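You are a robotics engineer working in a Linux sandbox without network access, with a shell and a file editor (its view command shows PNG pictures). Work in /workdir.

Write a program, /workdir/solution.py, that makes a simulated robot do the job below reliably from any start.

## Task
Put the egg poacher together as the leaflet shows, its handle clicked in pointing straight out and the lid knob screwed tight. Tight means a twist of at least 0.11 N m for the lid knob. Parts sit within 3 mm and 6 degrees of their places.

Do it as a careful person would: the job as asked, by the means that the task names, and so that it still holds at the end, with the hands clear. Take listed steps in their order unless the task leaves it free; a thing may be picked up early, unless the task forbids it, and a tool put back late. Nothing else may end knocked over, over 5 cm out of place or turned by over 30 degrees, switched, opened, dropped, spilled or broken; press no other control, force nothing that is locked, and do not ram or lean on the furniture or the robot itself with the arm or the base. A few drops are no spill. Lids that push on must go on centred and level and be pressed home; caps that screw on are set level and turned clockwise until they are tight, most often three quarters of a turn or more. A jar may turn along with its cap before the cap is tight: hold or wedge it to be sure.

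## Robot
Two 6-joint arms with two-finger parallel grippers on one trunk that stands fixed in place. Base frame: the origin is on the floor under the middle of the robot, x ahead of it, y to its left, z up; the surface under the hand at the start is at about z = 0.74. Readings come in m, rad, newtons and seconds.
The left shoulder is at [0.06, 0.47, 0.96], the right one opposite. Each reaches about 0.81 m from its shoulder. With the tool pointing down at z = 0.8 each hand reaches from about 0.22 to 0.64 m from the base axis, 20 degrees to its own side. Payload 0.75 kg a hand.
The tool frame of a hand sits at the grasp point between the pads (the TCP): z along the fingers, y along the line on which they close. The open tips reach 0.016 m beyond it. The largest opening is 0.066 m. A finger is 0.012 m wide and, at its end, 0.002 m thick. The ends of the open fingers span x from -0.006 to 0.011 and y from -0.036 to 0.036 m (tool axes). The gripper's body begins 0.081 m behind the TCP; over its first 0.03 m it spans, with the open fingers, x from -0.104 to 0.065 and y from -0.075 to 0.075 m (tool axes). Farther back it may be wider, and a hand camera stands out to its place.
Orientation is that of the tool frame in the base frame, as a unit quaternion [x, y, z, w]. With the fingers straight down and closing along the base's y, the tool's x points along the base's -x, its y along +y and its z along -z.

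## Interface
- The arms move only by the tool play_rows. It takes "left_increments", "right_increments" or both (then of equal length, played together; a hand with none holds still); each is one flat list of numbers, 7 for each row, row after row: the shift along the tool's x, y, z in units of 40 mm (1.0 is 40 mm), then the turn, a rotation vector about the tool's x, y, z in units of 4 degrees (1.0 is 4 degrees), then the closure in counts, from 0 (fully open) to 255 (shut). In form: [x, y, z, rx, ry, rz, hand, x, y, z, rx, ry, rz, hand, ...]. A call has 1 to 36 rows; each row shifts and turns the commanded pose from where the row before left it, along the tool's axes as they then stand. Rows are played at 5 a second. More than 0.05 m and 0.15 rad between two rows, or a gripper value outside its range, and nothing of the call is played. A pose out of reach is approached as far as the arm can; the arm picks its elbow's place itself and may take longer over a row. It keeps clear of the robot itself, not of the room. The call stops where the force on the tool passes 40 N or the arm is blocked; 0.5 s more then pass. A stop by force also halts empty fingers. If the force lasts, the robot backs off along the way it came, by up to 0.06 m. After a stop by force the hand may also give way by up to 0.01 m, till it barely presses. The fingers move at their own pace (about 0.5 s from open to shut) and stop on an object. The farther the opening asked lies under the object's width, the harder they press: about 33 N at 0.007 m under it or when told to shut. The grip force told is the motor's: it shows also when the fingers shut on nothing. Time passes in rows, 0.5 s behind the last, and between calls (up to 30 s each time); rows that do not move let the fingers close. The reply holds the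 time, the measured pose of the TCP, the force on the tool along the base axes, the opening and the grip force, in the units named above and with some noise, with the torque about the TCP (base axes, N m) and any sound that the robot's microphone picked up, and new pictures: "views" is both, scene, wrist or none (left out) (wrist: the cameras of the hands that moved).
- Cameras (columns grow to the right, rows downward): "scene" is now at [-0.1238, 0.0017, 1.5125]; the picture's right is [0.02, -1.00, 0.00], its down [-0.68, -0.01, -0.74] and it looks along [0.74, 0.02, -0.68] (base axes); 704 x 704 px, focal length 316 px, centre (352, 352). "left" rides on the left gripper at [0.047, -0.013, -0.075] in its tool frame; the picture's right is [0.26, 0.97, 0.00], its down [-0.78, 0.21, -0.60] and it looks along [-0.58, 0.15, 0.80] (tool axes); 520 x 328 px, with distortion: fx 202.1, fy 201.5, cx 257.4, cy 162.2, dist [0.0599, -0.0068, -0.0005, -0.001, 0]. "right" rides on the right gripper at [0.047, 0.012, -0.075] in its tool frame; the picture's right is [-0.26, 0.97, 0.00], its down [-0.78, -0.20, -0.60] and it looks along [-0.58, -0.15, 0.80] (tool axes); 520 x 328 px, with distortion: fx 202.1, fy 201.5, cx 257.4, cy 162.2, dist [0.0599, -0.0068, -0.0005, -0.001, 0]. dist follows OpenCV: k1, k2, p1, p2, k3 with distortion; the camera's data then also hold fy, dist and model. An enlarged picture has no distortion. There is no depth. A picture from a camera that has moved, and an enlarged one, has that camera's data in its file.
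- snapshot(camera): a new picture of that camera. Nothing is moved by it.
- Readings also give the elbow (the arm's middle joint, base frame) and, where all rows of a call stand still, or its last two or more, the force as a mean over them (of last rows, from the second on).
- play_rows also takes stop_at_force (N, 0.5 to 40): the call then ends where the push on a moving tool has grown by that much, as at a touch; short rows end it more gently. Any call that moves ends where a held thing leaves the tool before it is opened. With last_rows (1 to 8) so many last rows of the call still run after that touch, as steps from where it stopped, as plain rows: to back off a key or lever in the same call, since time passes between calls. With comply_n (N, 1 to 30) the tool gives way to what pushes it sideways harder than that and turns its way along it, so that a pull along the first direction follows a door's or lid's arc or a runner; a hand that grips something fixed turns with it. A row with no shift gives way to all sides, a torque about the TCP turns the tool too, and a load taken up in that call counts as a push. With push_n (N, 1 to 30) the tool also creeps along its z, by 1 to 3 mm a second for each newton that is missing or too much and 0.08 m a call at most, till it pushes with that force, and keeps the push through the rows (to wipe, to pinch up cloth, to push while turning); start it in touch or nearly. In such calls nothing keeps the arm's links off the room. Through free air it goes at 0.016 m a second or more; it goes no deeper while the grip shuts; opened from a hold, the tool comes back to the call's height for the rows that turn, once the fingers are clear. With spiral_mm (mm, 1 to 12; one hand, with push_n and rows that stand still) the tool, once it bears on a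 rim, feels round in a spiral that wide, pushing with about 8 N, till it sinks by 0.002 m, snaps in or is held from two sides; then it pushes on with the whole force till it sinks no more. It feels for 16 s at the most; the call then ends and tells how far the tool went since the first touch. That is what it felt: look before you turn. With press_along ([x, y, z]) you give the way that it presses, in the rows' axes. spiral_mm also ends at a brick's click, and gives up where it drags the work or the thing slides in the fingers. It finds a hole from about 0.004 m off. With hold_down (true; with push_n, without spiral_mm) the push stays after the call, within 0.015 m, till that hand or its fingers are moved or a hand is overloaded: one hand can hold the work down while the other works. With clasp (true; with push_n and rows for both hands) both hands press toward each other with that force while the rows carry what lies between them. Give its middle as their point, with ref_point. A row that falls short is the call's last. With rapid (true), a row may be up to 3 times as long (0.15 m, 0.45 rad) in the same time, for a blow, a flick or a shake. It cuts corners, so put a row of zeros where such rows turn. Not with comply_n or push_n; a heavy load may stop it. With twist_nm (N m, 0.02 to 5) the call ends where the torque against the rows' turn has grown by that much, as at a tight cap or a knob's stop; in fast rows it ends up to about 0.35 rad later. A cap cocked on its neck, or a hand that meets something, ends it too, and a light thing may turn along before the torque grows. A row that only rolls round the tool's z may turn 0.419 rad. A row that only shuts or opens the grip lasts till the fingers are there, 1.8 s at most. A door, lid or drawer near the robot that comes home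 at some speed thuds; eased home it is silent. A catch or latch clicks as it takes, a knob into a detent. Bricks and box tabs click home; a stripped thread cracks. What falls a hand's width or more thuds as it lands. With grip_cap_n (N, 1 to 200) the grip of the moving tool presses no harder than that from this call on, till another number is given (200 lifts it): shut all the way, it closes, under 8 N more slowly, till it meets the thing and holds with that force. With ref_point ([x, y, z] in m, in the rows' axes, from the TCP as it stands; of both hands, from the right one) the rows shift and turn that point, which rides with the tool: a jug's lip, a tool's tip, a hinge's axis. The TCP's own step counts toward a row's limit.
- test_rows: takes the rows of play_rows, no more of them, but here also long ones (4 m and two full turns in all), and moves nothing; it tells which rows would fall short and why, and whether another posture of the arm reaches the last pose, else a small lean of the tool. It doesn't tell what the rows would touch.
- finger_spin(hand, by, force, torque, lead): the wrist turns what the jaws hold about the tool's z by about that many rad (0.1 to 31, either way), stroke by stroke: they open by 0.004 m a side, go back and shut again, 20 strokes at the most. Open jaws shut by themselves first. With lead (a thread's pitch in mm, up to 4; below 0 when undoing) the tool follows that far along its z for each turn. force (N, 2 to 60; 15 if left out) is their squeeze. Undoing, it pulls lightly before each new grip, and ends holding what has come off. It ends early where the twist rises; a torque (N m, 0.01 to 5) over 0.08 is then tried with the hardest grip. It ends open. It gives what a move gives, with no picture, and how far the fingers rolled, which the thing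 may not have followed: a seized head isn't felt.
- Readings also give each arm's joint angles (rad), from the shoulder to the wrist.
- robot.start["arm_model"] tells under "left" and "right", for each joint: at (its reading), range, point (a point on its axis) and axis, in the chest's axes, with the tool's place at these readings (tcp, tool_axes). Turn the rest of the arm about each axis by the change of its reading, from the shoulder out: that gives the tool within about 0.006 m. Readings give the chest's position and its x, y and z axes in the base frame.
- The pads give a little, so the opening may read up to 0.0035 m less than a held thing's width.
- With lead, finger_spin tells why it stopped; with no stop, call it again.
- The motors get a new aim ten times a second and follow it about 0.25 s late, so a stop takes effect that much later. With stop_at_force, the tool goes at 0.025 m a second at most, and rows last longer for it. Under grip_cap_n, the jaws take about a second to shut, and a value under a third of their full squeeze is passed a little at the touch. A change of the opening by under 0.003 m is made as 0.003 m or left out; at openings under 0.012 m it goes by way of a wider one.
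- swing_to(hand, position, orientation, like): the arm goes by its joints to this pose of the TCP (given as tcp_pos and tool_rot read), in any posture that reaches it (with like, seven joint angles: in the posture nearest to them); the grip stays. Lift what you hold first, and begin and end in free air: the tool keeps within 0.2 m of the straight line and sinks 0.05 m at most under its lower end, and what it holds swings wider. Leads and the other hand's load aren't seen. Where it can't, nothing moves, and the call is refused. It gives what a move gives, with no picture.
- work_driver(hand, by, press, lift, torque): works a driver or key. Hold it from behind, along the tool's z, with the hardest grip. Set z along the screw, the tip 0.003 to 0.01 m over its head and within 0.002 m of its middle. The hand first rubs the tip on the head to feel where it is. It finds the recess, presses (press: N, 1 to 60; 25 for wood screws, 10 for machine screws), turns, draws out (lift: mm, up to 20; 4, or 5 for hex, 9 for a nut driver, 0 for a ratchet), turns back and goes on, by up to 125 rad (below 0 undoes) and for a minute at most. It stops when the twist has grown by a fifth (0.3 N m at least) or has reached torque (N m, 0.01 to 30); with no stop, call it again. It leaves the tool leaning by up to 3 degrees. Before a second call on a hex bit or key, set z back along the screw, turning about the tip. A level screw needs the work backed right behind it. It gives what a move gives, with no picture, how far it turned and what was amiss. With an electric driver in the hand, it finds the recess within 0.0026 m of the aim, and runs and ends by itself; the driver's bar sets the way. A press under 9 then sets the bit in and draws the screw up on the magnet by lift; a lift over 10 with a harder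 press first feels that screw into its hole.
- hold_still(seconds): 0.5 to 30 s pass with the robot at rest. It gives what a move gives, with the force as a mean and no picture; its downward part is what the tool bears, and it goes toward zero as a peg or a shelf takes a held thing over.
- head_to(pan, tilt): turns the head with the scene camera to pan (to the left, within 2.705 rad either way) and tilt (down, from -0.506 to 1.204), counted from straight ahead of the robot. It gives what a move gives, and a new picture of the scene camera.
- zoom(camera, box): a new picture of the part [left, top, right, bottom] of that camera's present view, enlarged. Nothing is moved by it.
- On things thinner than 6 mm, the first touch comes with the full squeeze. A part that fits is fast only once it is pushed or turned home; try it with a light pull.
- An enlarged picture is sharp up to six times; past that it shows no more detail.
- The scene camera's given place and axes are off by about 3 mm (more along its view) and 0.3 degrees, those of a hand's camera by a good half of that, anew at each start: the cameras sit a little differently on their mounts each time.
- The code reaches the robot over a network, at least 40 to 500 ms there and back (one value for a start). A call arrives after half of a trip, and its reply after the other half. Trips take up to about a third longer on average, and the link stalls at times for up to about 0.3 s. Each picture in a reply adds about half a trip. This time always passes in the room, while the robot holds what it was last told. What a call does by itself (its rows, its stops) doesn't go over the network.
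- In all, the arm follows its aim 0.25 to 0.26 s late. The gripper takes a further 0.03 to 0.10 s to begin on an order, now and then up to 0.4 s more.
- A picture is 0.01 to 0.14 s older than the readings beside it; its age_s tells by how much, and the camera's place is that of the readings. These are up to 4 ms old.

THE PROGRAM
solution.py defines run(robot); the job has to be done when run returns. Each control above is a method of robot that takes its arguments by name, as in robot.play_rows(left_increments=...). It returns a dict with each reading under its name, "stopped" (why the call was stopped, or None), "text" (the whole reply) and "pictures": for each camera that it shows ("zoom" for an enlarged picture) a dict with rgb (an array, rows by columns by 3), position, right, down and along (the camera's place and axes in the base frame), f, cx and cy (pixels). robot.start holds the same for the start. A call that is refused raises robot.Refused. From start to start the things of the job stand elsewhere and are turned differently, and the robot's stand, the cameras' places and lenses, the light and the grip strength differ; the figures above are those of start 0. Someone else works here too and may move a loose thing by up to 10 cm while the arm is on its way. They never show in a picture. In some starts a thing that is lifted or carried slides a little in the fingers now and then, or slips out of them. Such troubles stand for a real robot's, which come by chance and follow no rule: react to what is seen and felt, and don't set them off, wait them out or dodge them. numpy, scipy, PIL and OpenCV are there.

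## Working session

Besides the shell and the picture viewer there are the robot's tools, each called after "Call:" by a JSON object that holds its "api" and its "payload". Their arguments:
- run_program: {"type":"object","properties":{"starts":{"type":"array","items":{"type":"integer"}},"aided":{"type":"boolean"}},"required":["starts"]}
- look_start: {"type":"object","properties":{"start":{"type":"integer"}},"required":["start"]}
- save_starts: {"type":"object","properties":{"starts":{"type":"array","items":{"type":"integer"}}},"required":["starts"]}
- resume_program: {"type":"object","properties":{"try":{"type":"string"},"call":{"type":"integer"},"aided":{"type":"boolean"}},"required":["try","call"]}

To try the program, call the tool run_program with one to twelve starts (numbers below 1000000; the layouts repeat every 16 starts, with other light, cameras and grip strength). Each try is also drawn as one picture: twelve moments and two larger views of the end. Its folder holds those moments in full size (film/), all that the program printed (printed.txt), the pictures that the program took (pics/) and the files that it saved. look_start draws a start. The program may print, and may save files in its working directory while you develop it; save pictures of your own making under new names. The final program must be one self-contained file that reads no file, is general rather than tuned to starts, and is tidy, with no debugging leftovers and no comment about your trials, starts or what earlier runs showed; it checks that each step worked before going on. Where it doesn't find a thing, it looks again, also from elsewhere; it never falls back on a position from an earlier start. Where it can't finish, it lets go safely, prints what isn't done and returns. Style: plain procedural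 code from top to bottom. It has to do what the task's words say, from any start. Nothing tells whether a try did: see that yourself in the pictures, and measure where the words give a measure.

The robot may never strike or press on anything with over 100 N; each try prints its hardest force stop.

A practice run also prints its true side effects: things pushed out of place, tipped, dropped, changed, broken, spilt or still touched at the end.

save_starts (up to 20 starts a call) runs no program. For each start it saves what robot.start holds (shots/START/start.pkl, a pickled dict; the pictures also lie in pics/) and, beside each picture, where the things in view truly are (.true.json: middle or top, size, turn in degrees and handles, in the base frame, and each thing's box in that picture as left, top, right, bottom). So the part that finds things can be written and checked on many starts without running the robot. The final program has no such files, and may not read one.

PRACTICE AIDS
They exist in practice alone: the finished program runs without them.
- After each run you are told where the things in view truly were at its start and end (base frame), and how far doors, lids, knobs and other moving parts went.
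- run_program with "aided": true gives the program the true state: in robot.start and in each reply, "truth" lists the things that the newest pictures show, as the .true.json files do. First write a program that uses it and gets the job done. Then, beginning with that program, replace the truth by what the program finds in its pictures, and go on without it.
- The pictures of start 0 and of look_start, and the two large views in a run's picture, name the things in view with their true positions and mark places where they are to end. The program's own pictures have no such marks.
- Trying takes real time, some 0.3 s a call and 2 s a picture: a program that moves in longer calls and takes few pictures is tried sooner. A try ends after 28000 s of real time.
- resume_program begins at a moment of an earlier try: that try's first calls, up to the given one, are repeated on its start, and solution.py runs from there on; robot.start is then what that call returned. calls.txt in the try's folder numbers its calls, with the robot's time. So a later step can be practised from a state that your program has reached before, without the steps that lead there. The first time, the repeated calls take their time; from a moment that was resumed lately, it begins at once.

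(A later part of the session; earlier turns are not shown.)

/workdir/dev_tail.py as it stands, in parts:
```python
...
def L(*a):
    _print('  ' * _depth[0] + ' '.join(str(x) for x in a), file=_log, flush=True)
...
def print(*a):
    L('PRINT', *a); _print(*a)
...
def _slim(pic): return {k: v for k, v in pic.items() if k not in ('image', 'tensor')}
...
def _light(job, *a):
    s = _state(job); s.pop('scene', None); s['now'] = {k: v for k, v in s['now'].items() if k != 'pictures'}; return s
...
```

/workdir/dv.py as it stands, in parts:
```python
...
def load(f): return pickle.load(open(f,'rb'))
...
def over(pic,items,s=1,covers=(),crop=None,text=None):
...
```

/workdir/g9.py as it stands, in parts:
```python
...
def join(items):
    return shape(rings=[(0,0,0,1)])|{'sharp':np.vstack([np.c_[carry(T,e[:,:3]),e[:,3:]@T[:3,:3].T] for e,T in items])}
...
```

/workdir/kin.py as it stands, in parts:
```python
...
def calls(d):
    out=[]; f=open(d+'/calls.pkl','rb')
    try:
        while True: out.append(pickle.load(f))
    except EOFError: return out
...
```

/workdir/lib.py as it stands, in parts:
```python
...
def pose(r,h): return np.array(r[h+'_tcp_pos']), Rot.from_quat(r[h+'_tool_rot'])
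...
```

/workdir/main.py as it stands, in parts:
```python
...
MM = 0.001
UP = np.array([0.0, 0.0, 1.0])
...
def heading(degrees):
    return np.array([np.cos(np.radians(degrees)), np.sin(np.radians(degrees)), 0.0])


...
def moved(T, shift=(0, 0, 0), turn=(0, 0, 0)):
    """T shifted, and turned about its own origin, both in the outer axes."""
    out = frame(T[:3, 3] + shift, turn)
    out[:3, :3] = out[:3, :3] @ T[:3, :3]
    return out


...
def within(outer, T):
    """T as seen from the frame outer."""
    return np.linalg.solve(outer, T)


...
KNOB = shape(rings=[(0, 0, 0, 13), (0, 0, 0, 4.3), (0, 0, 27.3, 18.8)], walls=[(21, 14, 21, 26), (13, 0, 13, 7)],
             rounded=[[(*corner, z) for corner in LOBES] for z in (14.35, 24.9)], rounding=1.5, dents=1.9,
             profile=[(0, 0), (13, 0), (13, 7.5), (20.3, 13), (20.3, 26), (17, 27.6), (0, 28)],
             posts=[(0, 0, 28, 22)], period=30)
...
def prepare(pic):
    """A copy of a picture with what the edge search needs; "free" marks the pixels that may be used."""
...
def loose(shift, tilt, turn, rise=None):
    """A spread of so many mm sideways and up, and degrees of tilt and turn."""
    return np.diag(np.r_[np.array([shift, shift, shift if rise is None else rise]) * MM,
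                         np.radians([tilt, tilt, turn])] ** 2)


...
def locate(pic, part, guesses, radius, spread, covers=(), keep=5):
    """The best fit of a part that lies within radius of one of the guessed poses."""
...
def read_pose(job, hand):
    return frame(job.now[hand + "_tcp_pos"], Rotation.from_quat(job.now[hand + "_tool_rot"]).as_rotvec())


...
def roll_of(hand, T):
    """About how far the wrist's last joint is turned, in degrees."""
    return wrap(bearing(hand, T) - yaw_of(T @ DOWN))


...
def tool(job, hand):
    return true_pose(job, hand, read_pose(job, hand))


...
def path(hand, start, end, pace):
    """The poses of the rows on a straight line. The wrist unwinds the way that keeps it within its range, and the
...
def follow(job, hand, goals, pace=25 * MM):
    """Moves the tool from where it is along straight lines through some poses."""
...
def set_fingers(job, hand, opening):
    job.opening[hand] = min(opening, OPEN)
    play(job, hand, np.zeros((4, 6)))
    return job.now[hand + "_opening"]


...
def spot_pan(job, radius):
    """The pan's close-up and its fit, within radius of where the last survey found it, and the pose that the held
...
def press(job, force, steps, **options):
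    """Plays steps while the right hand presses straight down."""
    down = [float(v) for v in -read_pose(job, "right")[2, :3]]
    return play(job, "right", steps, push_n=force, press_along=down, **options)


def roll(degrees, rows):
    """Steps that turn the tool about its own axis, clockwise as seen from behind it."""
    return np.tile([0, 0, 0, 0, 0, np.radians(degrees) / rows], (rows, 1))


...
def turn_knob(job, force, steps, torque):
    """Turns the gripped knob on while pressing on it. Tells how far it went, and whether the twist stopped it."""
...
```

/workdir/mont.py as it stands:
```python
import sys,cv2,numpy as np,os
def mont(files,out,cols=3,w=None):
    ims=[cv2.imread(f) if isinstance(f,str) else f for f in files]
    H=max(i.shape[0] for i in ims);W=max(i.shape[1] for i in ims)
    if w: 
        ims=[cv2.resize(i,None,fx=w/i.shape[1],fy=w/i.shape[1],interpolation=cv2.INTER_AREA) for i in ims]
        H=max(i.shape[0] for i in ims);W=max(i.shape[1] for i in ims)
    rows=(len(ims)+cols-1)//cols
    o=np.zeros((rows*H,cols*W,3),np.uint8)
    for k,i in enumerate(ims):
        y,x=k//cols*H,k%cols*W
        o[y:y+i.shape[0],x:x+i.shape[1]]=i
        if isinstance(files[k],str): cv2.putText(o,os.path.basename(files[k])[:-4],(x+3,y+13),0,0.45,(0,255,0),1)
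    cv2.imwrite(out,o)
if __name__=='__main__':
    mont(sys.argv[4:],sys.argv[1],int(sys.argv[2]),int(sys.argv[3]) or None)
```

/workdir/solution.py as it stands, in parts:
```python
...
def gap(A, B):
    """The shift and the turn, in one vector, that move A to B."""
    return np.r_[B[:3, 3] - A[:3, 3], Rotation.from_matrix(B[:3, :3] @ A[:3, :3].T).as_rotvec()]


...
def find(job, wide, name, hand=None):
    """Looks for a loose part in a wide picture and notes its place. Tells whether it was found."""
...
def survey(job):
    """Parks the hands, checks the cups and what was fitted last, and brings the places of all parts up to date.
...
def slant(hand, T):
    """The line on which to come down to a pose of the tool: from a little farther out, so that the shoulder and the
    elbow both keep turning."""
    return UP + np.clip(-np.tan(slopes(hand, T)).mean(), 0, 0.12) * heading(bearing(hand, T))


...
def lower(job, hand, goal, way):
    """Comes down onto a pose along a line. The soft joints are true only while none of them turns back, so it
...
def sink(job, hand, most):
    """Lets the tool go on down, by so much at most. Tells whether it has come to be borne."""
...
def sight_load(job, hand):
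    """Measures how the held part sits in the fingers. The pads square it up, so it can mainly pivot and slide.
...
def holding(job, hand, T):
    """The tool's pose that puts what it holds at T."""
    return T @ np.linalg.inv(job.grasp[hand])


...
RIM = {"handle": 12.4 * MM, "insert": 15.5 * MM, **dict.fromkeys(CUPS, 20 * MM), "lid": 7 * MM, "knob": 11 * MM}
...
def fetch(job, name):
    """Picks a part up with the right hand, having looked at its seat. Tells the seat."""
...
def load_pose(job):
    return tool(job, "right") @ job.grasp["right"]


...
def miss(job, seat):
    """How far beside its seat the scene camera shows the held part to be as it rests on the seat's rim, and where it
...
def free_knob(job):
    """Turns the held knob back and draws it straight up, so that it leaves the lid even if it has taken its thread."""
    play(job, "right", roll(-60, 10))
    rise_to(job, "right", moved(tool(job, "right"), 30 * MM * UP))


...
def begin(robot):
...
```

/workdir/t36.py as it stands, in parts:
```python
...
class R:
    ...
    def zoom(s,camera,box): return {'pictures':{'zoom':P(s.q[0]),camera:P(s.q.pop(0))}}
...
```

View /workdir/m.png

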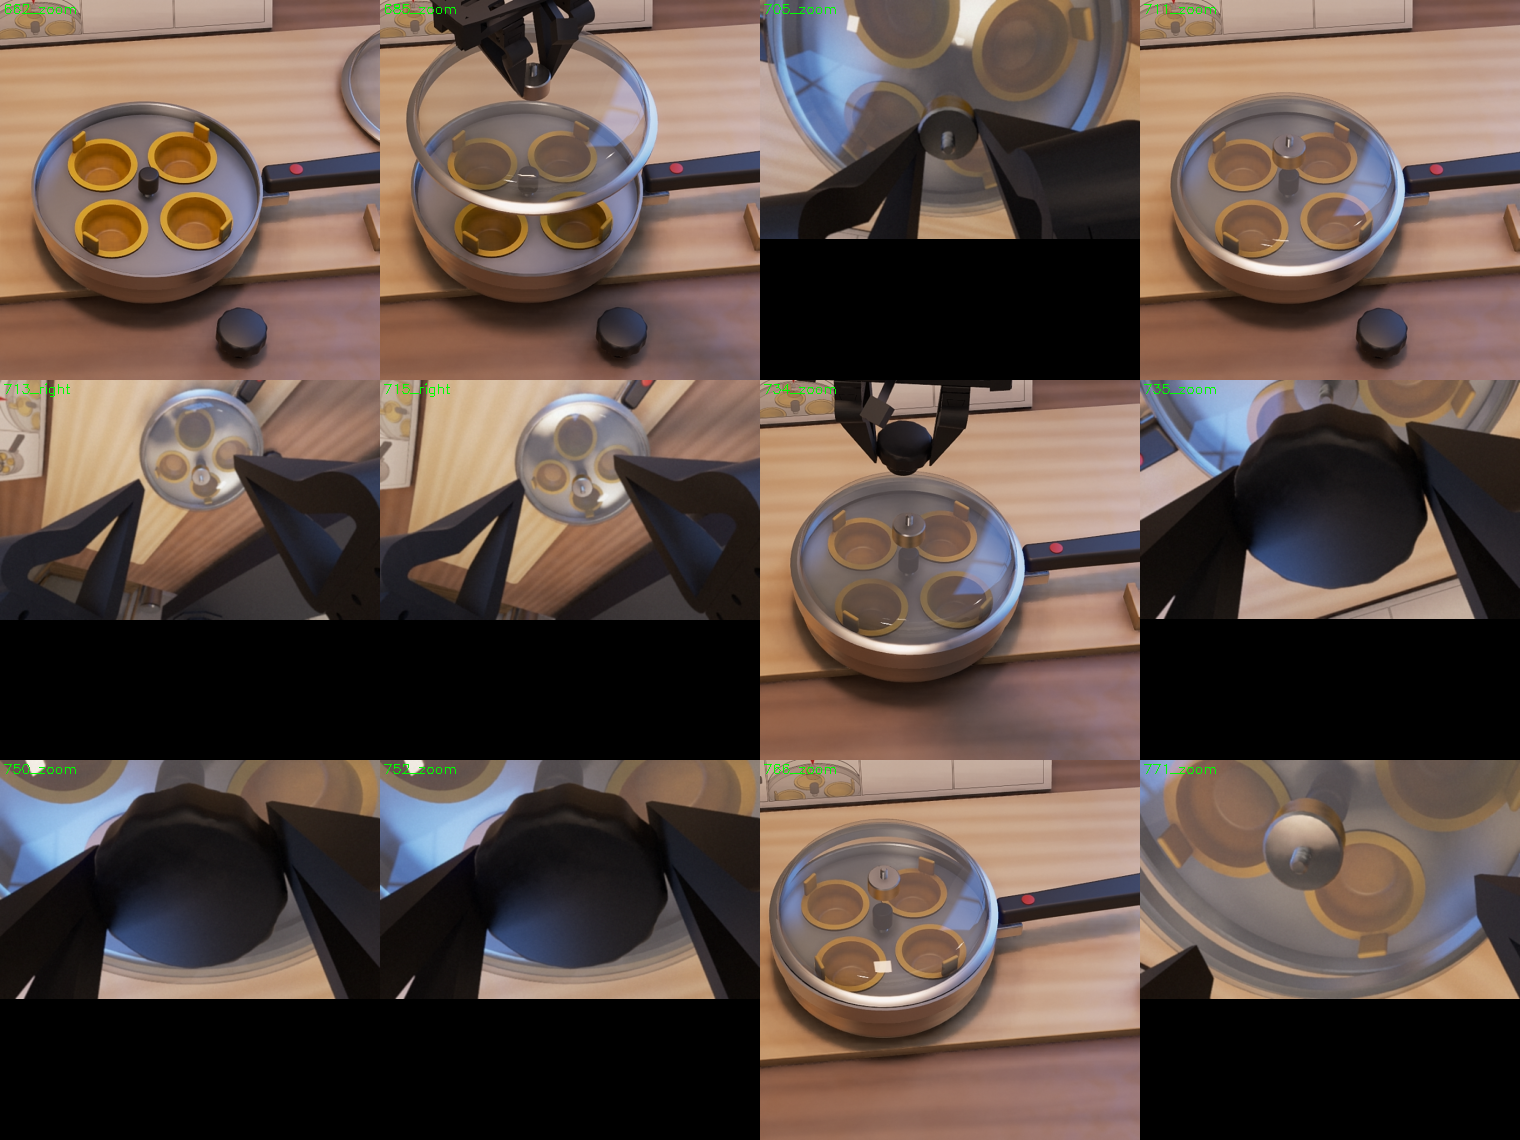

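```bash
cd /workdir && cat > y4.py <<'E'
import sys; sys.path.insert(0,'/workdir')
from main import *
def run(robot):
    job = SimpleNamespace(robot=robot, now=robot.start, snapped=False, opening={'right':0.0}, lean={'right':np.zeros(2)}, turned=0.)
    def show(tag):
        r=job.now; T=read_pose(job,'right')
        print(tag, r['right_tcp_pos'], np.round(np.degrees(T[:2,2]),1), f"roll {roll_of('right',T):.0f}", r['right_ft_force'], r['right_opening'], r['stopped'], [l for l in r['text'].split('\n') if l.strip() and not l.startswith(('left_','right_','chest','head','time'))])
        r=robot.zoom(camera='scene', box=[300,300,400,400])
        print('   ',' '.join(f"{t['name'].split()[-1]}{t['centre']}y{t['yaw']:.0f}t{t['tilt']}" for t in r['truth'] if t['name'].split()[-1] in ('pan','lid','insert','knob')),[t['yaw'] for t in r['truth'] if 'cup' in t['name']])
    job.now=robot.hold_still(seconds=0.5); show('start')
    press(job, 7, np.zeros((6, 6)), spiral_mm=5); show('spiral')
    stroke = 120 - roll_of("right", tool(job, "right"))
    turn_knob(job, 4, roll(stroke, min(36, round(stroke / 6.5))), 0.08); show('stroke')
    follow(job,'right',[moved(tool(job,'right'),6*MM*UP)]); show('ease')
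    set_fingers(job,'right',56*MM); show('open')
E
cp y4.py solution.py
```

```text
(no output)
```

Call:
{"api": "resume_program", "payload": {"try": "049_start103", "call": 696, "aided": true}}

```text
start 103: the program ran to its end; ended at 1106 s after 10 calls; force stops 0; side effects: none; picture: runs/050_start103/film.png
truly, at the start (base frame, m): poacher insert middle [0.586, 0.298, 0.766], turned 97.0 degrees; poaching cup middle [0.396, 0.339, 0.774], turned -175.0 degrees; poaching cup middle [0.432, 0.217, 0.774], turned -180.0 degrees; poaching cup middle [0.343, 0.161, 0.762], turned 88.0 degrees; poaching cup middle [0.418, -0.003, 0.774], turned 94.0 degrees; glass poacher lid middle [0.591, -0.427, 0.785], turned -107.0 degrees; lid knob middle [0.362, -0.153, 0.754], turned 22.0 degrees; pan handle middle [0.425, -0.338, 0.775], turned -90.0 degrees; beech pastry board middle [0.55, -0.07, 0.756], turned -90.0 degrees; poacher pan middle [0.59, -0.038, 0.781], turned -90.0 degrees
truly, at the end (base frame, m): poacher insert middle [0.457, -0.106, 0.808], turned 91.0 degrees; poaching cup middle [0.493, -0.069, 0.795], turned 43.0 degrees; poaching cup middle [0.42, -0.143, 0.795], turned -133.0 degrees; poaching cup middle [0.495, -0.142, 0.795], turned -44.0 degrees; poaching cup middle [0.419, -0.069, 0.795], turned 137.0 degrees; glass poacher lid middle [0.458, -0.105, 0.836], turned -92.0 degrees; lid knob middle [0.445, -0.081, 0.857], turned -86.0 degrees; pan handle middle [0.464, -0.289, 0.791], turned -88.0 degrees; poacher pan middle [0.458, -0.118, 0.781], turned -88.0 degrees; beech pastry board middle [0.55, -0.07, 0.756], turned -90.0 degrees; leaflet middle [0.82, -0.07, 0.873], turned -90.0 degrees
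start [0.4501, -0.0976, 0.8944] [ 3.3 -5.3] roll 57 [-1.3, -0.7, 9.3] 0.0403 None []
    insert[0.457, -0.106, 0.808]y91t0 lid[0.459, -0.105, 0.836]y-92t0 knob[0.451, -0.095, 0.883]y-25t4 pan[0.458, -0.118, 0.781]y-88t0 [43.0, -133.0, -44.0, 137.0]
spiral [0.4437, -0.0833, 0.8703] [ 3.1 -5.3] roll 59 [-0.7, -1.7, 0.4] 0.0403 stopped in row 6 (right hand): it sank and bears again, or is held from two sides; the commanded pose is now the measured one ["right joints allow a turn about the tool's z of: [1.92, -4.014]", 'the right tool went since the first touch: [-0.0065, 0.0143, -0.0238]', 'stopped in row 6 (right hand): it sank and bears again, or is held from two sides; the commanded pose is now the measured one']
    insert[0.457, -0.106, 0.808]y91t0 lid[0.459, -0.104, 0.836]y-92t0 knob[0.444, -0.081, 0.859]y-25t4 pan[0.458, -0.118, 0.781]y-88t0 [43.0, -133.0, -44.0, 137.0]
stroke [0.4473, -0.0807, 0.8694] [ 4.  -4.5] roll 119 [2.3, 1.3, 5.4] 0.0403 None ["right joints allow a turn about the tool's z of: [0.873, -5.061]"]
    insert[0.457, -0.106, 0.808]y91t0 lid[0.458, -0.105, 0.836]y-92t0 knob[0.447, -0.08, 0.858]y-85t9 pan[0.458, -0.118, 0.781]y-88t0 [43.0, -133.0, -44.0, 137.0]
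ease [0.4446, -0.0822, 0.8692] [ 3.3 -4.8] roll 120 [-1.5, -1.7, -0.6] 0.0403 None ["right joints allow a turn about the tool's z of: [0.873, -5.061]"]
    insert[0.457, -0.106, 0.808]y91t0 lid[0.458, -0.105, 0.836]y-92t0 knob[0.444, -0.081, 0.858]y-86t8 pan[0.458, -0.118, 0.781]y-88t0 [43.0, -133.0, -44.0, 137.0]
open [0.4441, -0.0828, 0.8694] [ 3.1 -5.1] roll 120 [-2.4, -4.3, -0.6] 0.0561 None ["right joints allow a turn about the tool's z of: [0.873, -5.061]"]
    insert[0.457, -0.106, 0.808]y91t0 lid[0.458, -0.105, 0.836]y-92t0 knob[0.445, -0.081, 0.857]y-86t6 pan[0.458, -0.118, 0.781]y-88t0 [43.0, -133.0, -44.0, 137.0]
```

```bash
cd /workdir && cp final_v4.py solution.py
cat > t42.py <<'E'
import json,glob,os,numpy as np
def wrap(d): return (d+180)%360-180
rows=[]
for d in sorted(glob.glob('runs/03[1259]_*')+glob.glob('runs/049_*')):
    C=[l.split() for l in open(d+'/calls.txt')]; C=[c for c in C if c[3] in('zoom','snapshot','head_to')]
    F=sorted(glob.glob(d+'/pics/*.json'),key=lambda f:int(os.path.basename(f).split('_')[0]))[3:]
    steps=[]
    for f,c in zip(F,C):
        j=json.load(open(f)); k=('W' if j['f']<1200 else 's') if j['position'][2]>1.4 else 'h'
        if k=='W': steps.append([])
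        steps[-1].append((k,j,int(c[0]),float(c[1])))
    puts=[]
    for s in steps:
        p=''.join(x[0] for x in s); i=p.find('h')
        if i>0 and 'sh' in p[i:]:
            m=p.find('s',i); az=lambda j:np.degrees(np.arctan2(j['right'][1],j['right'][0]))
            longest=max(np.diff([x[3] for x in s[m+1:m+5]])/np.diff([x[2] for x in s[m+1:m+5]]),default=0)
            puts.append((wrap(az(s[m+1][1])-az(s[i+1][1])),p[m:],s[m+1][1]['position'][2]))
    rows.append((d[5:],puts))
for d,puts in rows:
    print(d,' '.join(f"{a:.0f}:{p[2:]}" for a,p,z in puts))
E
python3 t42.py; grep -n "def best_turn" -A16 src/c_pictures.py
```

```text
031_start44 3:hhs 2:hsshh 3:shsh 3: 8: 2: 1:shh 1:
031_start45 -3:s 1:h -3: -3: -3: -3: -1:hsshh -3:hh
031_start46 -1:s -0:hsshshh -3: -2: -3:shhssh -3: -2:h -3:hh
031_start47 -2:hhs -1:h -1:sh -2: -3: -1: -1:h -1:hh
031_start48 1:s 1:h 1: -0: 0: 2: 1:h 0:h
031_start49 -1:hhsh -1:hhs -1:h -1: -2: -2: -2: -2:h -32:hh
031_start50 0:shs 1:hsshh 1: -0:hssh 1: 3: 2:h 1:
031_start51 -1:hs 0:h -1: -1: -1: -1: -1:h -31:hh
031_start52 3:hs -0:h 1:hssh 1: 2: 1:hssh 1:h -29:
031_start53 -2:hs -1:h -1: -1: -1: -2: -16:h -1:
031_start54 -1:s 0:hsshshh -2: -3: -2:hssh -3: -2:h -62:hhhssh
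031_start55 -2:s 1:h -1: -1: -2: -2: -2:h -2:hhhssh
032_start56 -2:hhs -15:hsshh -2: -1: -1: -4: -2:h -2:hh
032_start57 1:s -15:hsshh 1: 3: 2: 1:sh 1:h 1:hh
032_start58 4:s 2:hsshh 2: 2: -177: 93: 2:h -119:shhh
032_start59 -1:hhs -2:hsshh -1: 179: -1:hssh 0: -1:h 59:h
032_start60 1:hhhsshhhhsshhhhsshhhhsshhhhsh -0:s -0:shh 1: 5: 0: 2:hssh 1:h -29:
032_start61 -3:hhs 1:h -3: -3: -4: -2: -2:h -29:hh
032_start62 -3:s -2:h -3: -1:hssh -2: -2: -2:h -31:hh
032_start63 -1:shs 0:hsshshh -0: -1: 178: -2: -1:h -31:hhhssh
032_start64 -1:s 0:hsshh -0:sh -1: -0: -1:sh 1:h 148:hh
032_start65 -0:s -0:h -0: -2: -2: -2: -1:hsshh -2:hh
032_start66 2:s 1:h 1:h 2: -0: 2:hssh 5: 2:h -28:hh
032_start67 0:s 0:hsshh -0: 0: -1: -0: 0:hsshh -2:hh
035_start68 2:hhss 0:h 1: 2:h 2:sh 1: 1:h 2:hh
035_start69 -1:s -1:h -1: -2: -0: -1: -0:hsshh -1:
035_start70 -2:s -15:hsshh -3: -2: 59: -2: -1:h -2:hh
035_start71 0:shs -0:h 0: -2:hssh -0: -2: -0:hsshh -1:hssh -1:h -31:hhhssh
035_start72 -1:s 0:hsshh -2: -1: -1:shshhssh -1: -1:h -2:hh
035_start73 3:s 1:h 1: 3: 1: -0: 1:h 2:hh
035_start74 3:s -12:h 2: 2: 1: 3:hssh 3:h 2:hh
035_start75 -2:s -1:h -1: 1: 0: 2: -0:h -1:hh
035_start76 1:s 1:shh 2: 1: 2: 1: 16:h 5:hh
035_start77 -3:hs -2:h -3: -3: -2: 178: -2:h -31:hh
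035_start78 -2:hhss -2:hsshh -2:sh -2: -2:sh -2: -1:hsshh -63:h
035_start79 -0:s -14:hsshh -1: -1: -4: -90: -1:h -2:hhhssh
039_start80 -1:s 1:h -0: -0: 0: -0: 1:h -31:hh
039_start81 -0:s 0:h -1: -2: -2: 1: -1:h -64:hh
039_start82 2:s -0:hsshhsshh 1: -1: 2: 3:sh 2:h 2:sh
039_start83 -1:hs -0:h -1: -1: -1: -1: -1:h -3:hh
039_start84 2:s 0:h 0: 1: 1: 1: -14:h 1:hh
039_start85 1:s -2:h -0: -2: -1: -2:hssh 0:hsshh -1:shshhsshhsshhsh -4: -0: 0: -15:h -0:hhhssh
039_start86 -3:s 15:hsshh -1: -2: -1: -10: 13:h -2:hh
039_start87 -0:hs 1:h -2: -2: -2: -3:sh -1:shh -30:hh
039_start88 -2:s 16:h -2: -1: -1:hssh -0: -2:h -32:hhhsshshh
039_start89 1:s 0:h 2: 2:hssh -179: 2: 2:h 1:
039_start90 3:s 2:h 2: 3: 2: 2: 1:h 153: 93:
039_start91 0:s 0:h -0: 1: 0: -1:sh 15:h -30:hh
049_start100 1:s -13:h 1: 1: 2: 1: 1:h 1:
049_start101 -1:s -1:h -1: -1: -1: -1: 14:h -1:
049_start102 -3:s -15:hsshh -1: -1: -1: -2:sh -0:h -1:
049_start103 -0:s 1:h -2: -0: -1: -1: -1:h -149:hh
049_start92 2:s 0:hsshh 2: -35: 2:sh -1:sh 2:hssh 2:h -27:h
049_start93 -2:shs -1:h -3: -2: -2: -91: -2:h -33:hh
049_start94 -1:hhs -3:h -2:sh -1: -3: -2:hssh -2:h 178:hh
049_start95 -2:s 12:hsshh -1: -2: -2: -1: -1:h -2:hh
049_start96 -1:s 0:h -0: -1: -0: -1: 0:h -31:
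049_start97 -3:s 0:h -2: -2: -2: 1: -2:h -2:
049_start98 2:s -0:shh 1: -1: 2: 2: 2:h -29:
049_start99 -2:shshhhs 15:h -1: -2: -1: -1: -1:h -2:
156:def best_turn(pic, part, fit, spread, covers=()):
157-    """The fit, or a better one with the part turned about its own axis. The pan's turn shows by its lug alone."""
158-    if not part.period or part is HANDLE:
159-        return fit
160-    mark = LUG if part is PAN else part
161-    stride = min(np.degrees(2.5 * MM / part.radius), part.period / 12)
162-    turned = [fit.pose @ spin(a) for a in np.arange(0, part.period, stride)]
163-    views = [outline(pic, mark, T, covers)[1:] for T in turned]
164-    score = np.array([edge_strength(pic, *view) * len(view[0]) ** 0.5 if len(view[0]) > 9 else 0 for view in views])
165-    fits = [fit] + [refine(pic, part, turned[k], turned[k], spread, covers, (4, 3, 2, 2))
166-                    for k, _ in peaks(score[:, None], 5, 3)]
167-    marks = [refine(pic, mark, fit.pose, fit.pose, loose(0.3, 0.1, 0.1), covers, (2,)) for fit in fits]
168-    return fits[np.argmax([merit(seen) for seen in marks])]
```

```bash
cd /workdir && grep -h -A60 "^> put_on knob" runs/02[5-7]*/log.txt runs/04[57]*/log.txt | head -0; for f in runs/02[5-7]*/log.txt; do awk '/^> put_on knob/{k=1} /^> (survey|tighten)/{k=0} k&&/off seat True/{l=$0} END{print l}' $f; done | sed 's/.*\[//; s/\].*//' | awk 'NF{printf "%s,%s,%s  ",$1,$2,$3}'; echo; sed -n '/^def locate/,/^def best_turn/p' src/c_pictures.py; grep -n "^KNOB" -A8 src/b_shapes.py; grep -n "^LID" -A6 src/b_shapes.py
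cat > x15.py <<'E'

def _run(robot):
    job = begin(robot)
    survey(job)
    seat = fetch(job, 'knob'); above = (RIM['knob'] + 4 * MM) * UP
    for k, o in enumerate([(0, 8), (9, 0), (0, -13), (-13, 0), (13, 13), (0, -19), (-14, 14), (0, 0)]):
        aim = moved(seat, np.r_[o, 0] * MM); way = slant('right', holding(job, 'right', aim))
        (rise_to if k else travel)(job, 'right', moved(holding(job, 'right', aim), above + 60 * MM * way))
        sight_load(job, 'right')
        lower(job, 'right', moved(holding(job, 'right', aim), above), way)
        sink(job, 'right', RIM['knob'] + 12 * MM)
        off, pan = miss(job, seat)
        t = {t['name'].split()[-1]: np.array(t['centre']) for t in _last['truth']}
        true = (t['knob'] - t['lid']) * 1000 - [0, 0, 36] if 'knob' in t and 'lid' in t else None
        L('RESULT', o, 'true', true, 'miss', np.round(off * 1000, 1), 'believed', np.round(gap(seat, load_pose(job))[:3] * 1000, 1), f"score {_last['locate'].score:.2f}")
        pickle.dump(dict(job=_light(job), seat=seat, pic=_slim(_last['zoom']), true=true), open(f'd/miss_{k}.pkl', 'wb'))
    free_knob(job)
E
python3 build.py x15.py
```

```text
0.2,-0.5,6.1  0.7,2.,6.  2.2,5.5,5.2  1.8,1.5,5.  -4.6,0.8,5.  -3.4,2.9,3.5  0.7,-0.7,6.5  0.7,-0.8,4.  -1.6,1.2,4.7  -0.1,-0.7,4.1  -2.3,-6.7,4.7  -1.5,-2.4,4.5  1.2,0.1,5.8  -0.2,-1.4,3.6  1.2,0.8,4.2  0.,0.8,4.2  -0.3,2.6,4.9  -3.4,-0.1,4.9  -3.6,0.2,5.9  -2.8,-4.2,5.4  -5.,-3.4,4.1  -3.6,-2.2,5.8  -3.5,-2.9,3.4  0.8,1.7,4.1  -1.8,-5.4,3.9  -2.7,-4.2,5.  -1.9,-0.6,3.1  -1.5,0.8,4.2  -2.2,3.8,4.5  -3.5,-1.3,7.  -1.,1.4,5.  0.7,-0.7,4.2  1.9,-2.7,4.4  -5.3,-1.1,5.3  
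def locate(pic, part, guesses, radius, spread, covers=(), keep=5):
    """The best fit of a part that lies within radius of one of the guessed poses."""
    starts = sorted(((score, T) for guess in guesses for score, T in sweep(pic, part, guess, radius, radius, covers)),
                    key=lambda start: -start[0])[:keep]
    fits = [refine(pic, part, T, T, spread, covers) for _, T in starts]
    fits.append(SimpleNamespace(pose=guesses[0], spread=spread, score=0.0, borne=0.0))
    return max(fits, key=lambda fit: fit.score)


def best_turn(pic, part, fit, spread, covers=()):
119:KNOB = shape(rings=[(0, 0, 0, 13), (0, 0, 0, 4.3), (0, 0, 27.3, 18.8)], walls=[(21, 14, 21, 26), (13, 0, 13, 7)],
120-             rounded=[[(*corner, z) for corner in LOBES] for z in (14.35, 24.9)], rounding=1.5, dents=1.9,
121-             profile=[(0, 0), (13, 0), (13, 7.5), (20.3, 13), (20.3, 26), (17, 27.6), (0, 28)],
122-             posts=[(0, 0, 28, 22)], period=30)
123-TAB = np.array([28.8, 0, 36.5])
124-CUPS = ("cup 1", "cup 2", "cup 3", "cup 4")
125-PARTS = {"pan": PAN, "handle": HANDLE, "insert": INSERT, **dict.fromkeys(CUPS, CUP), "lid": LID, "knob": KNOB}
126-
127-# The fingers, in the tool's frame: the outline of the open tips, and the hull of one finger from its pad outward.
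112:LID = shape(rings=[(0, 0, 7, 102.5), (0, 0, 9, 102.5), (0, 0, 12, 93.9), (0, 0, 66, 2)]
113-            + [(0, 0, 55, 13), (0, 0, 39.5, 14)] * 2, walls=[(14, 40, 14, 54), (2.9, 55, 2.9, 65)] * 2,
114-            rounded=[[(*84.5 * heading(a)[:2], 23.7) for a in np.arange(0, 361, 7.5)]], rounding=8, dents=3, pitch=4,
115-            profile=[(0, 0), (96, 0), (96, 7), (102.5, 7), (102.5, 9), (93.5, 12), (92, 23), (86, 29), (50, 36),
116-                     (14, 39.5), (14, 55), (3, 55), (3, 66), (0, 66)],
117-            posts=[(0, 0, 12, 103), (0, 0, 31, 93), (0, 0, 39, 50), (0, 0, 66, 14)])
118-LOBES = [(19.3 + 0.56 * np.cos(np.radians(12 * a))) * heading(a)[:2] for a in np.arange(0, 361, 7.5)]
```

Call:
{"api": "resume_program", "payload": {"try": "027_start43", "call": 576, "aided": true}}

```text
start 43: the program ran to its end; ended at 1011 s after 179 calls; force stops 0; side effects: poacher knob is still touched; picture: runs/051_start43/film.png
truly, at the start (base frame, m): poacher insert middle [0.629, 0.301, 0.766], turned 12.0 degrees; poaching cup middle [0.337, 0.099, 0.762], turned -47.0 degrees; poaching cup middle [0.372, 0.243, 0.767], turned -66.0 degrees; poaching cup middle [0.43, -0.087, 0.774], turned -148.0 degrees; poaching cup middle [0.336, -0.1, 0.762], turned -13.0 degrees; glass poacher lid middle [0.642, -0.448, 0.784], turned 135.0 degrees; lid knob middle [0.342, -0.254, 0.754], turned -112.0 degrees; pan handle middle [0.425, -0.338, 0.775], turned -90.0 degrees; poacher pan middle [0.59, -0.038, 0.781], turned -90.0 degrees; beech pastry board middle [0.55, -0.07, 0.756], turned -90.0 degrees
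truly, at the end (base frame, m): poacher insert middle [0.49, -0.151, 0.808], turned -1.0 degrees; poaching cup middle [0.526, -0.189, 0.795], turned -43.0 degrees; poaching cup middle [0.528, -0.116, 0.795], turned 47.0 degrees; poaching cup middle [0.454, -0.114, 0.795], turned 136.0 degrees; poaching cup middle [0.453, -0.188, 0.795], turned -137.0 degrees; glass poacher lid middle [0.488, -0.151, 0.836], turned 148.0 degrees; lid knob middle [0.489, -0.152, 0.906], turned -45.0 degrees; pan handle middle [0.488, -0.336, 0.791], turned -89.0 degrees; poacher pan middle [0.489, -0.164, 0.781], turned -91.0 degrees; beech pastry board middle [0.55, -0.07, 0.756], turned -90.0 degrees; leaflet middle [0.827, -0.047, 0.873], turned -89.0 degrees
```

```bash
cd /workdir && grep "RESULT\|Trace\|Error" runs/051_start43/log.txt; cat > t43.py <<'E'
from dv import *
import main, glob, sys
ims=[]
for f in sorted(glob.glob(f'runs/{sys.argv[1]}/d/miss_*.pkl')):
    d=load(f); job=SimpleNamespace(**d['job']); pic=prepare(d['pic']); pic['free']=d['pic']['free']; main.close_up=lambda *a,**k:pic
    _,pan,L=spot_pan(job,20*MM); seat=pan.pose@within(job.places['pan'],d['seat']); L[2,3]=min(L[2,3],seat[2,3]+RIM['knob']); out=[]
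    for r in (8,20):
        fit=locate(pic,KNOB,[L],r*MM,loose(4,1,1,.3)); out+=[np.round(gap(seat,fit.pose)[:3]*1000,1),round(float(fit.score),2)]
    print(d['true'],*out); ims.append(over(pic,[(KNOB,fit.pose)],2,crop=110,text=str(d['true'])))
mont(ims,'m.png',4,360)
E
python3 t43.py 051_start43
```

```text
RESULT (0, 8) true [ 2.  8. 11.] miss [2.4 8.6 0. ] believed [ 0.1  8.2 12.3] score 0.60
RESULT (9, 0) true [10. -1. 11.] miss [ 9.9 -0.1  0. ] believed [ 7.6 -0.1 12.3] score 0.59
RESULT (0, -13) true [  3. -15.   0.] miss [  1.6 -13.6   0. ] believed [  0.6 -14.    1.6] score 0.60
RESULT (-13, 0) true [-11.  -1.  11.] miss [-10.5   0.2   0. ] believed [-13.    0.2  12.5] score 0.59
RESULT (13, 13) true [15. 13.  0.] miss [13.5 15.6  0. ] believed [12.9 14.7  1.7] score 0.59
RESULT (0, -19) true [  3. -19.   0.] miss [  0.9 -17.6   0. ] believed [ -0.1 -18.1   1.5] score 0.58
RESULT (-14, 14) true [-11.  13.   0.] miss [-13.   15.1   0. ] believed [-14.5  15.    1.7] score 0.61
RESULT (0, 0) true [ 3. -2. 11.] miss [ 1.9 -0.4  0. ] believed [-0.5 -0.4 12.4] score 0.60
[ 2.  8. 11.] [ 2.4  8.6 11. ] 0.6 [ 2.4  8.6 11. ] 0.6
[10. -1. 11.] [ 9.9 -0.1 11. ] 0.59 [ 9.9 -0.1 11. ] 0.59
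[  3. -15.   0.] [  1.6 -13.6   1.7] 0.6 [  1.6 -13.6   1.7] 0.6
[-11.  -1.  11.] [-10.5   0.2  11. ] 0.59 [-10.5   0.2  11. ] 0.59
[15. 13.  0.] [13.5 15.6  1.7] 0.59 [13.6 15.6  1.7] 0.58
[  3. -19.   0.] [  0.9 -17.6   1.5] 0.58 [  0.9 -17.6   1.5] 0.58
[-11.  13.   0.] [-13.   15.1   1.7] 0.61 [-13.   15.1   1.7] 0.61
[ 3. -2. 11.] [ 1.9 -0.4 11. ] 0.6 [ 1.9 -0.4 11. ] 0.6
```

View /workdir/m.png

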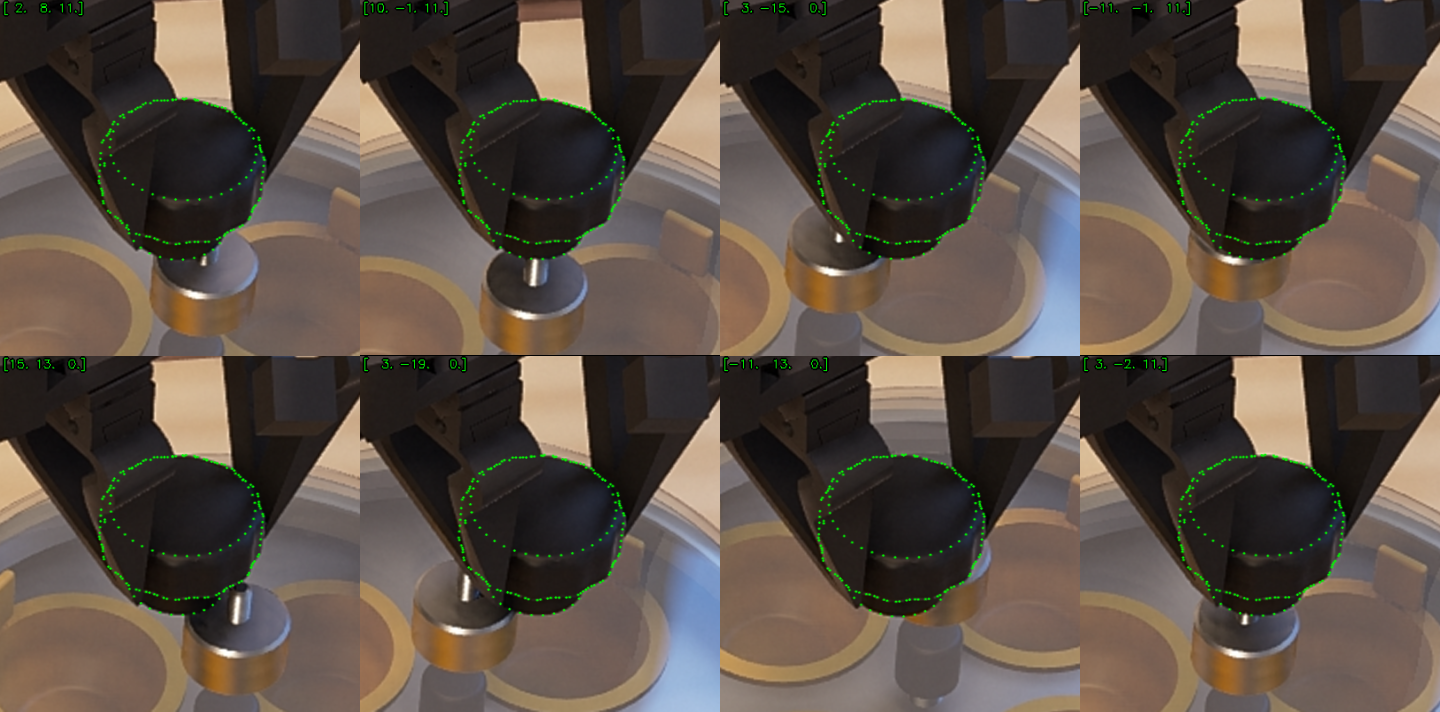

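```bash
cd /workdir; cat > t44.py <<'E'
from dv import *
import main, glob, sys
from multiprocessing import Pool
def one(f):
    d=load(f)
    if d['job']['held']['right']!='knob': return None
    job=SimpleNamespace(**d['job']); pic=prepare(d['pic']); pic['free']=d['pic']['free']; main.close_up=lambda *a,**k:pic
    _,pan,L=spot_pan(job,20*MM); L=pan.pose@within(job.surveyed['pan'][0],L); sp=loose(4,1,1,.3)
    base=locate(pic,KNOB,[L],8*MM,sp); out=[]
    for r in (8,18):
        e=[np.linalg.norm(gap(base.pose,locate(pic,KNOB,[moved(base.pose,s*MM*heading(a))],r*MM,sp).pose)[:2])*1000 for s,a in [(0,0)]+[(14,a) for a in range(0,360,90)]]
        out.append(np.round(e).astype(int))
    return f[5:16],np.round(gap(L,base.pose)[:2]*1000).astype(int),round(float(base.score),2),*out,over(pic,[(KNOB,base.pose)],1,crop=40,text=f[9:16])
if __name__=='__main__':
    cv2.setNumThreads(1)
    F=[g for r in sorted(glob.glob('runs/02[67]_*')) for g in sorted(glob.glob(r+'/d/*spot_pan.pkl'))[-3:]]
    with Pool(2) as p: R=[r for r in p.map(one,F) if r]
    for r in R: print(*r[:-1])
    mont([r[-1] for r in R],'m.png',8,190)
E
time python3 t44.py
```

```text
026_start16 [2 5] 0.71 [ 0 17  7 24 13] [0 0 0 0 0]
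026_start17 [2 2] 0.57 [ 0 15  9  6  7] [0 0 0 0 0]
026_start17 [2 2] 0.57 [ 0 14  8  6  6] [0 0 0 0 0]
026_start18 [-3  2] 0.57 [ 0 12  8  6  7] [0 0 0 0 0]
026_start19 [1 2] 0.53 [ 0 10  9  6 22] [0 0 0 0 0]
026_start20 [ 0 -1] 0.66 [ 0 21  4  8  6] [0 0 0 0 0]
026_start21 [ 0 -1] 0.6 [0 6 8 4 6] [0 0 0 0 0]
026_start22 [ 0 -2] 0.69 [ 0 17  6  7 10] [0 0 0 0 0]
026_start23 [3 3] 0.54 [ 0 16  9  6  9] [0 0 0 0 0]
026_start24 [1 1] 0.56 [ 0 15  5  7  6] [0 0 0 0 0]
026_start24 [3 1] 0.53 [0 8 7 8 8] [0 0 0 0 0]
026_start24 [2 1] 0.5 [ 0 15  5  8 10] [0 0 0 0 0]
026_start25 [2 3] 0.57 [ 0  9 10  6  6] [0 0 0 0 0]
026_start26 [5 3] 0.62 [ 0 18  4  6 14] [0 0 0 0 0]
026_start27 [2 2] 0.63 [ 0 16  7  6  8] [0 0 0 0 0]
027_start28 [3 2] 0.58 [ 0  6 12  6 24] [0 0 0 0 0]
027_start29 [ 1 -2] 0.59 [ 0  7  9  7 14] [0 0 0 0 0]
027_start30 [1 6] 0.49 [ 0 11  8  7  9] [0 0 0 0 0]
027_start31 [1 3] 0.56 [ 0 16  9  6  7] [0 0 0 0 0]
027_start36 [3 1] 0.57 [ 0 21  5  9  7] [0 0 0 0 0]
027_start37 [ 0 -2] 0.56 [ 0 15  8  8  7] [0 0 0 0 0]
027_start38 [ 1 -1] 0.61 [ 0 21  7  5 11] [0 0 0 0 0]
027_start39 [3 2] 0.49 [ 0 10  6  6 17] [0 0 0 0 0]
027_start39 [3 2] 0.42 [ 0 15  8  6 12] [0 0 0 0 0]
027_start39 [3 2] 0.48 [ 0 10 11  7 17] [0 0 0 0 0]
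027_start40 [3 0] 0.48 [ 1 19 21  8  9] [0 0 0 0 0]
027_start40 [ 1 -3] 0.39 [ 1 22  9 15  8] [ 0 32  1  1  1]
027_start41 [1 0] 0.61 [0 6 5 6 8] [0 0 0 0 0]
027_start42 [-7  1] 0.44 [ 0  5 20  8 20] [0 0 0 0 0]
027_start43 [4 4] 0.47 [1 8 5 8 6] [1 0 1 1 1]
real	0m8.578s
user	0m11.499s
sys	0m0.390s
```

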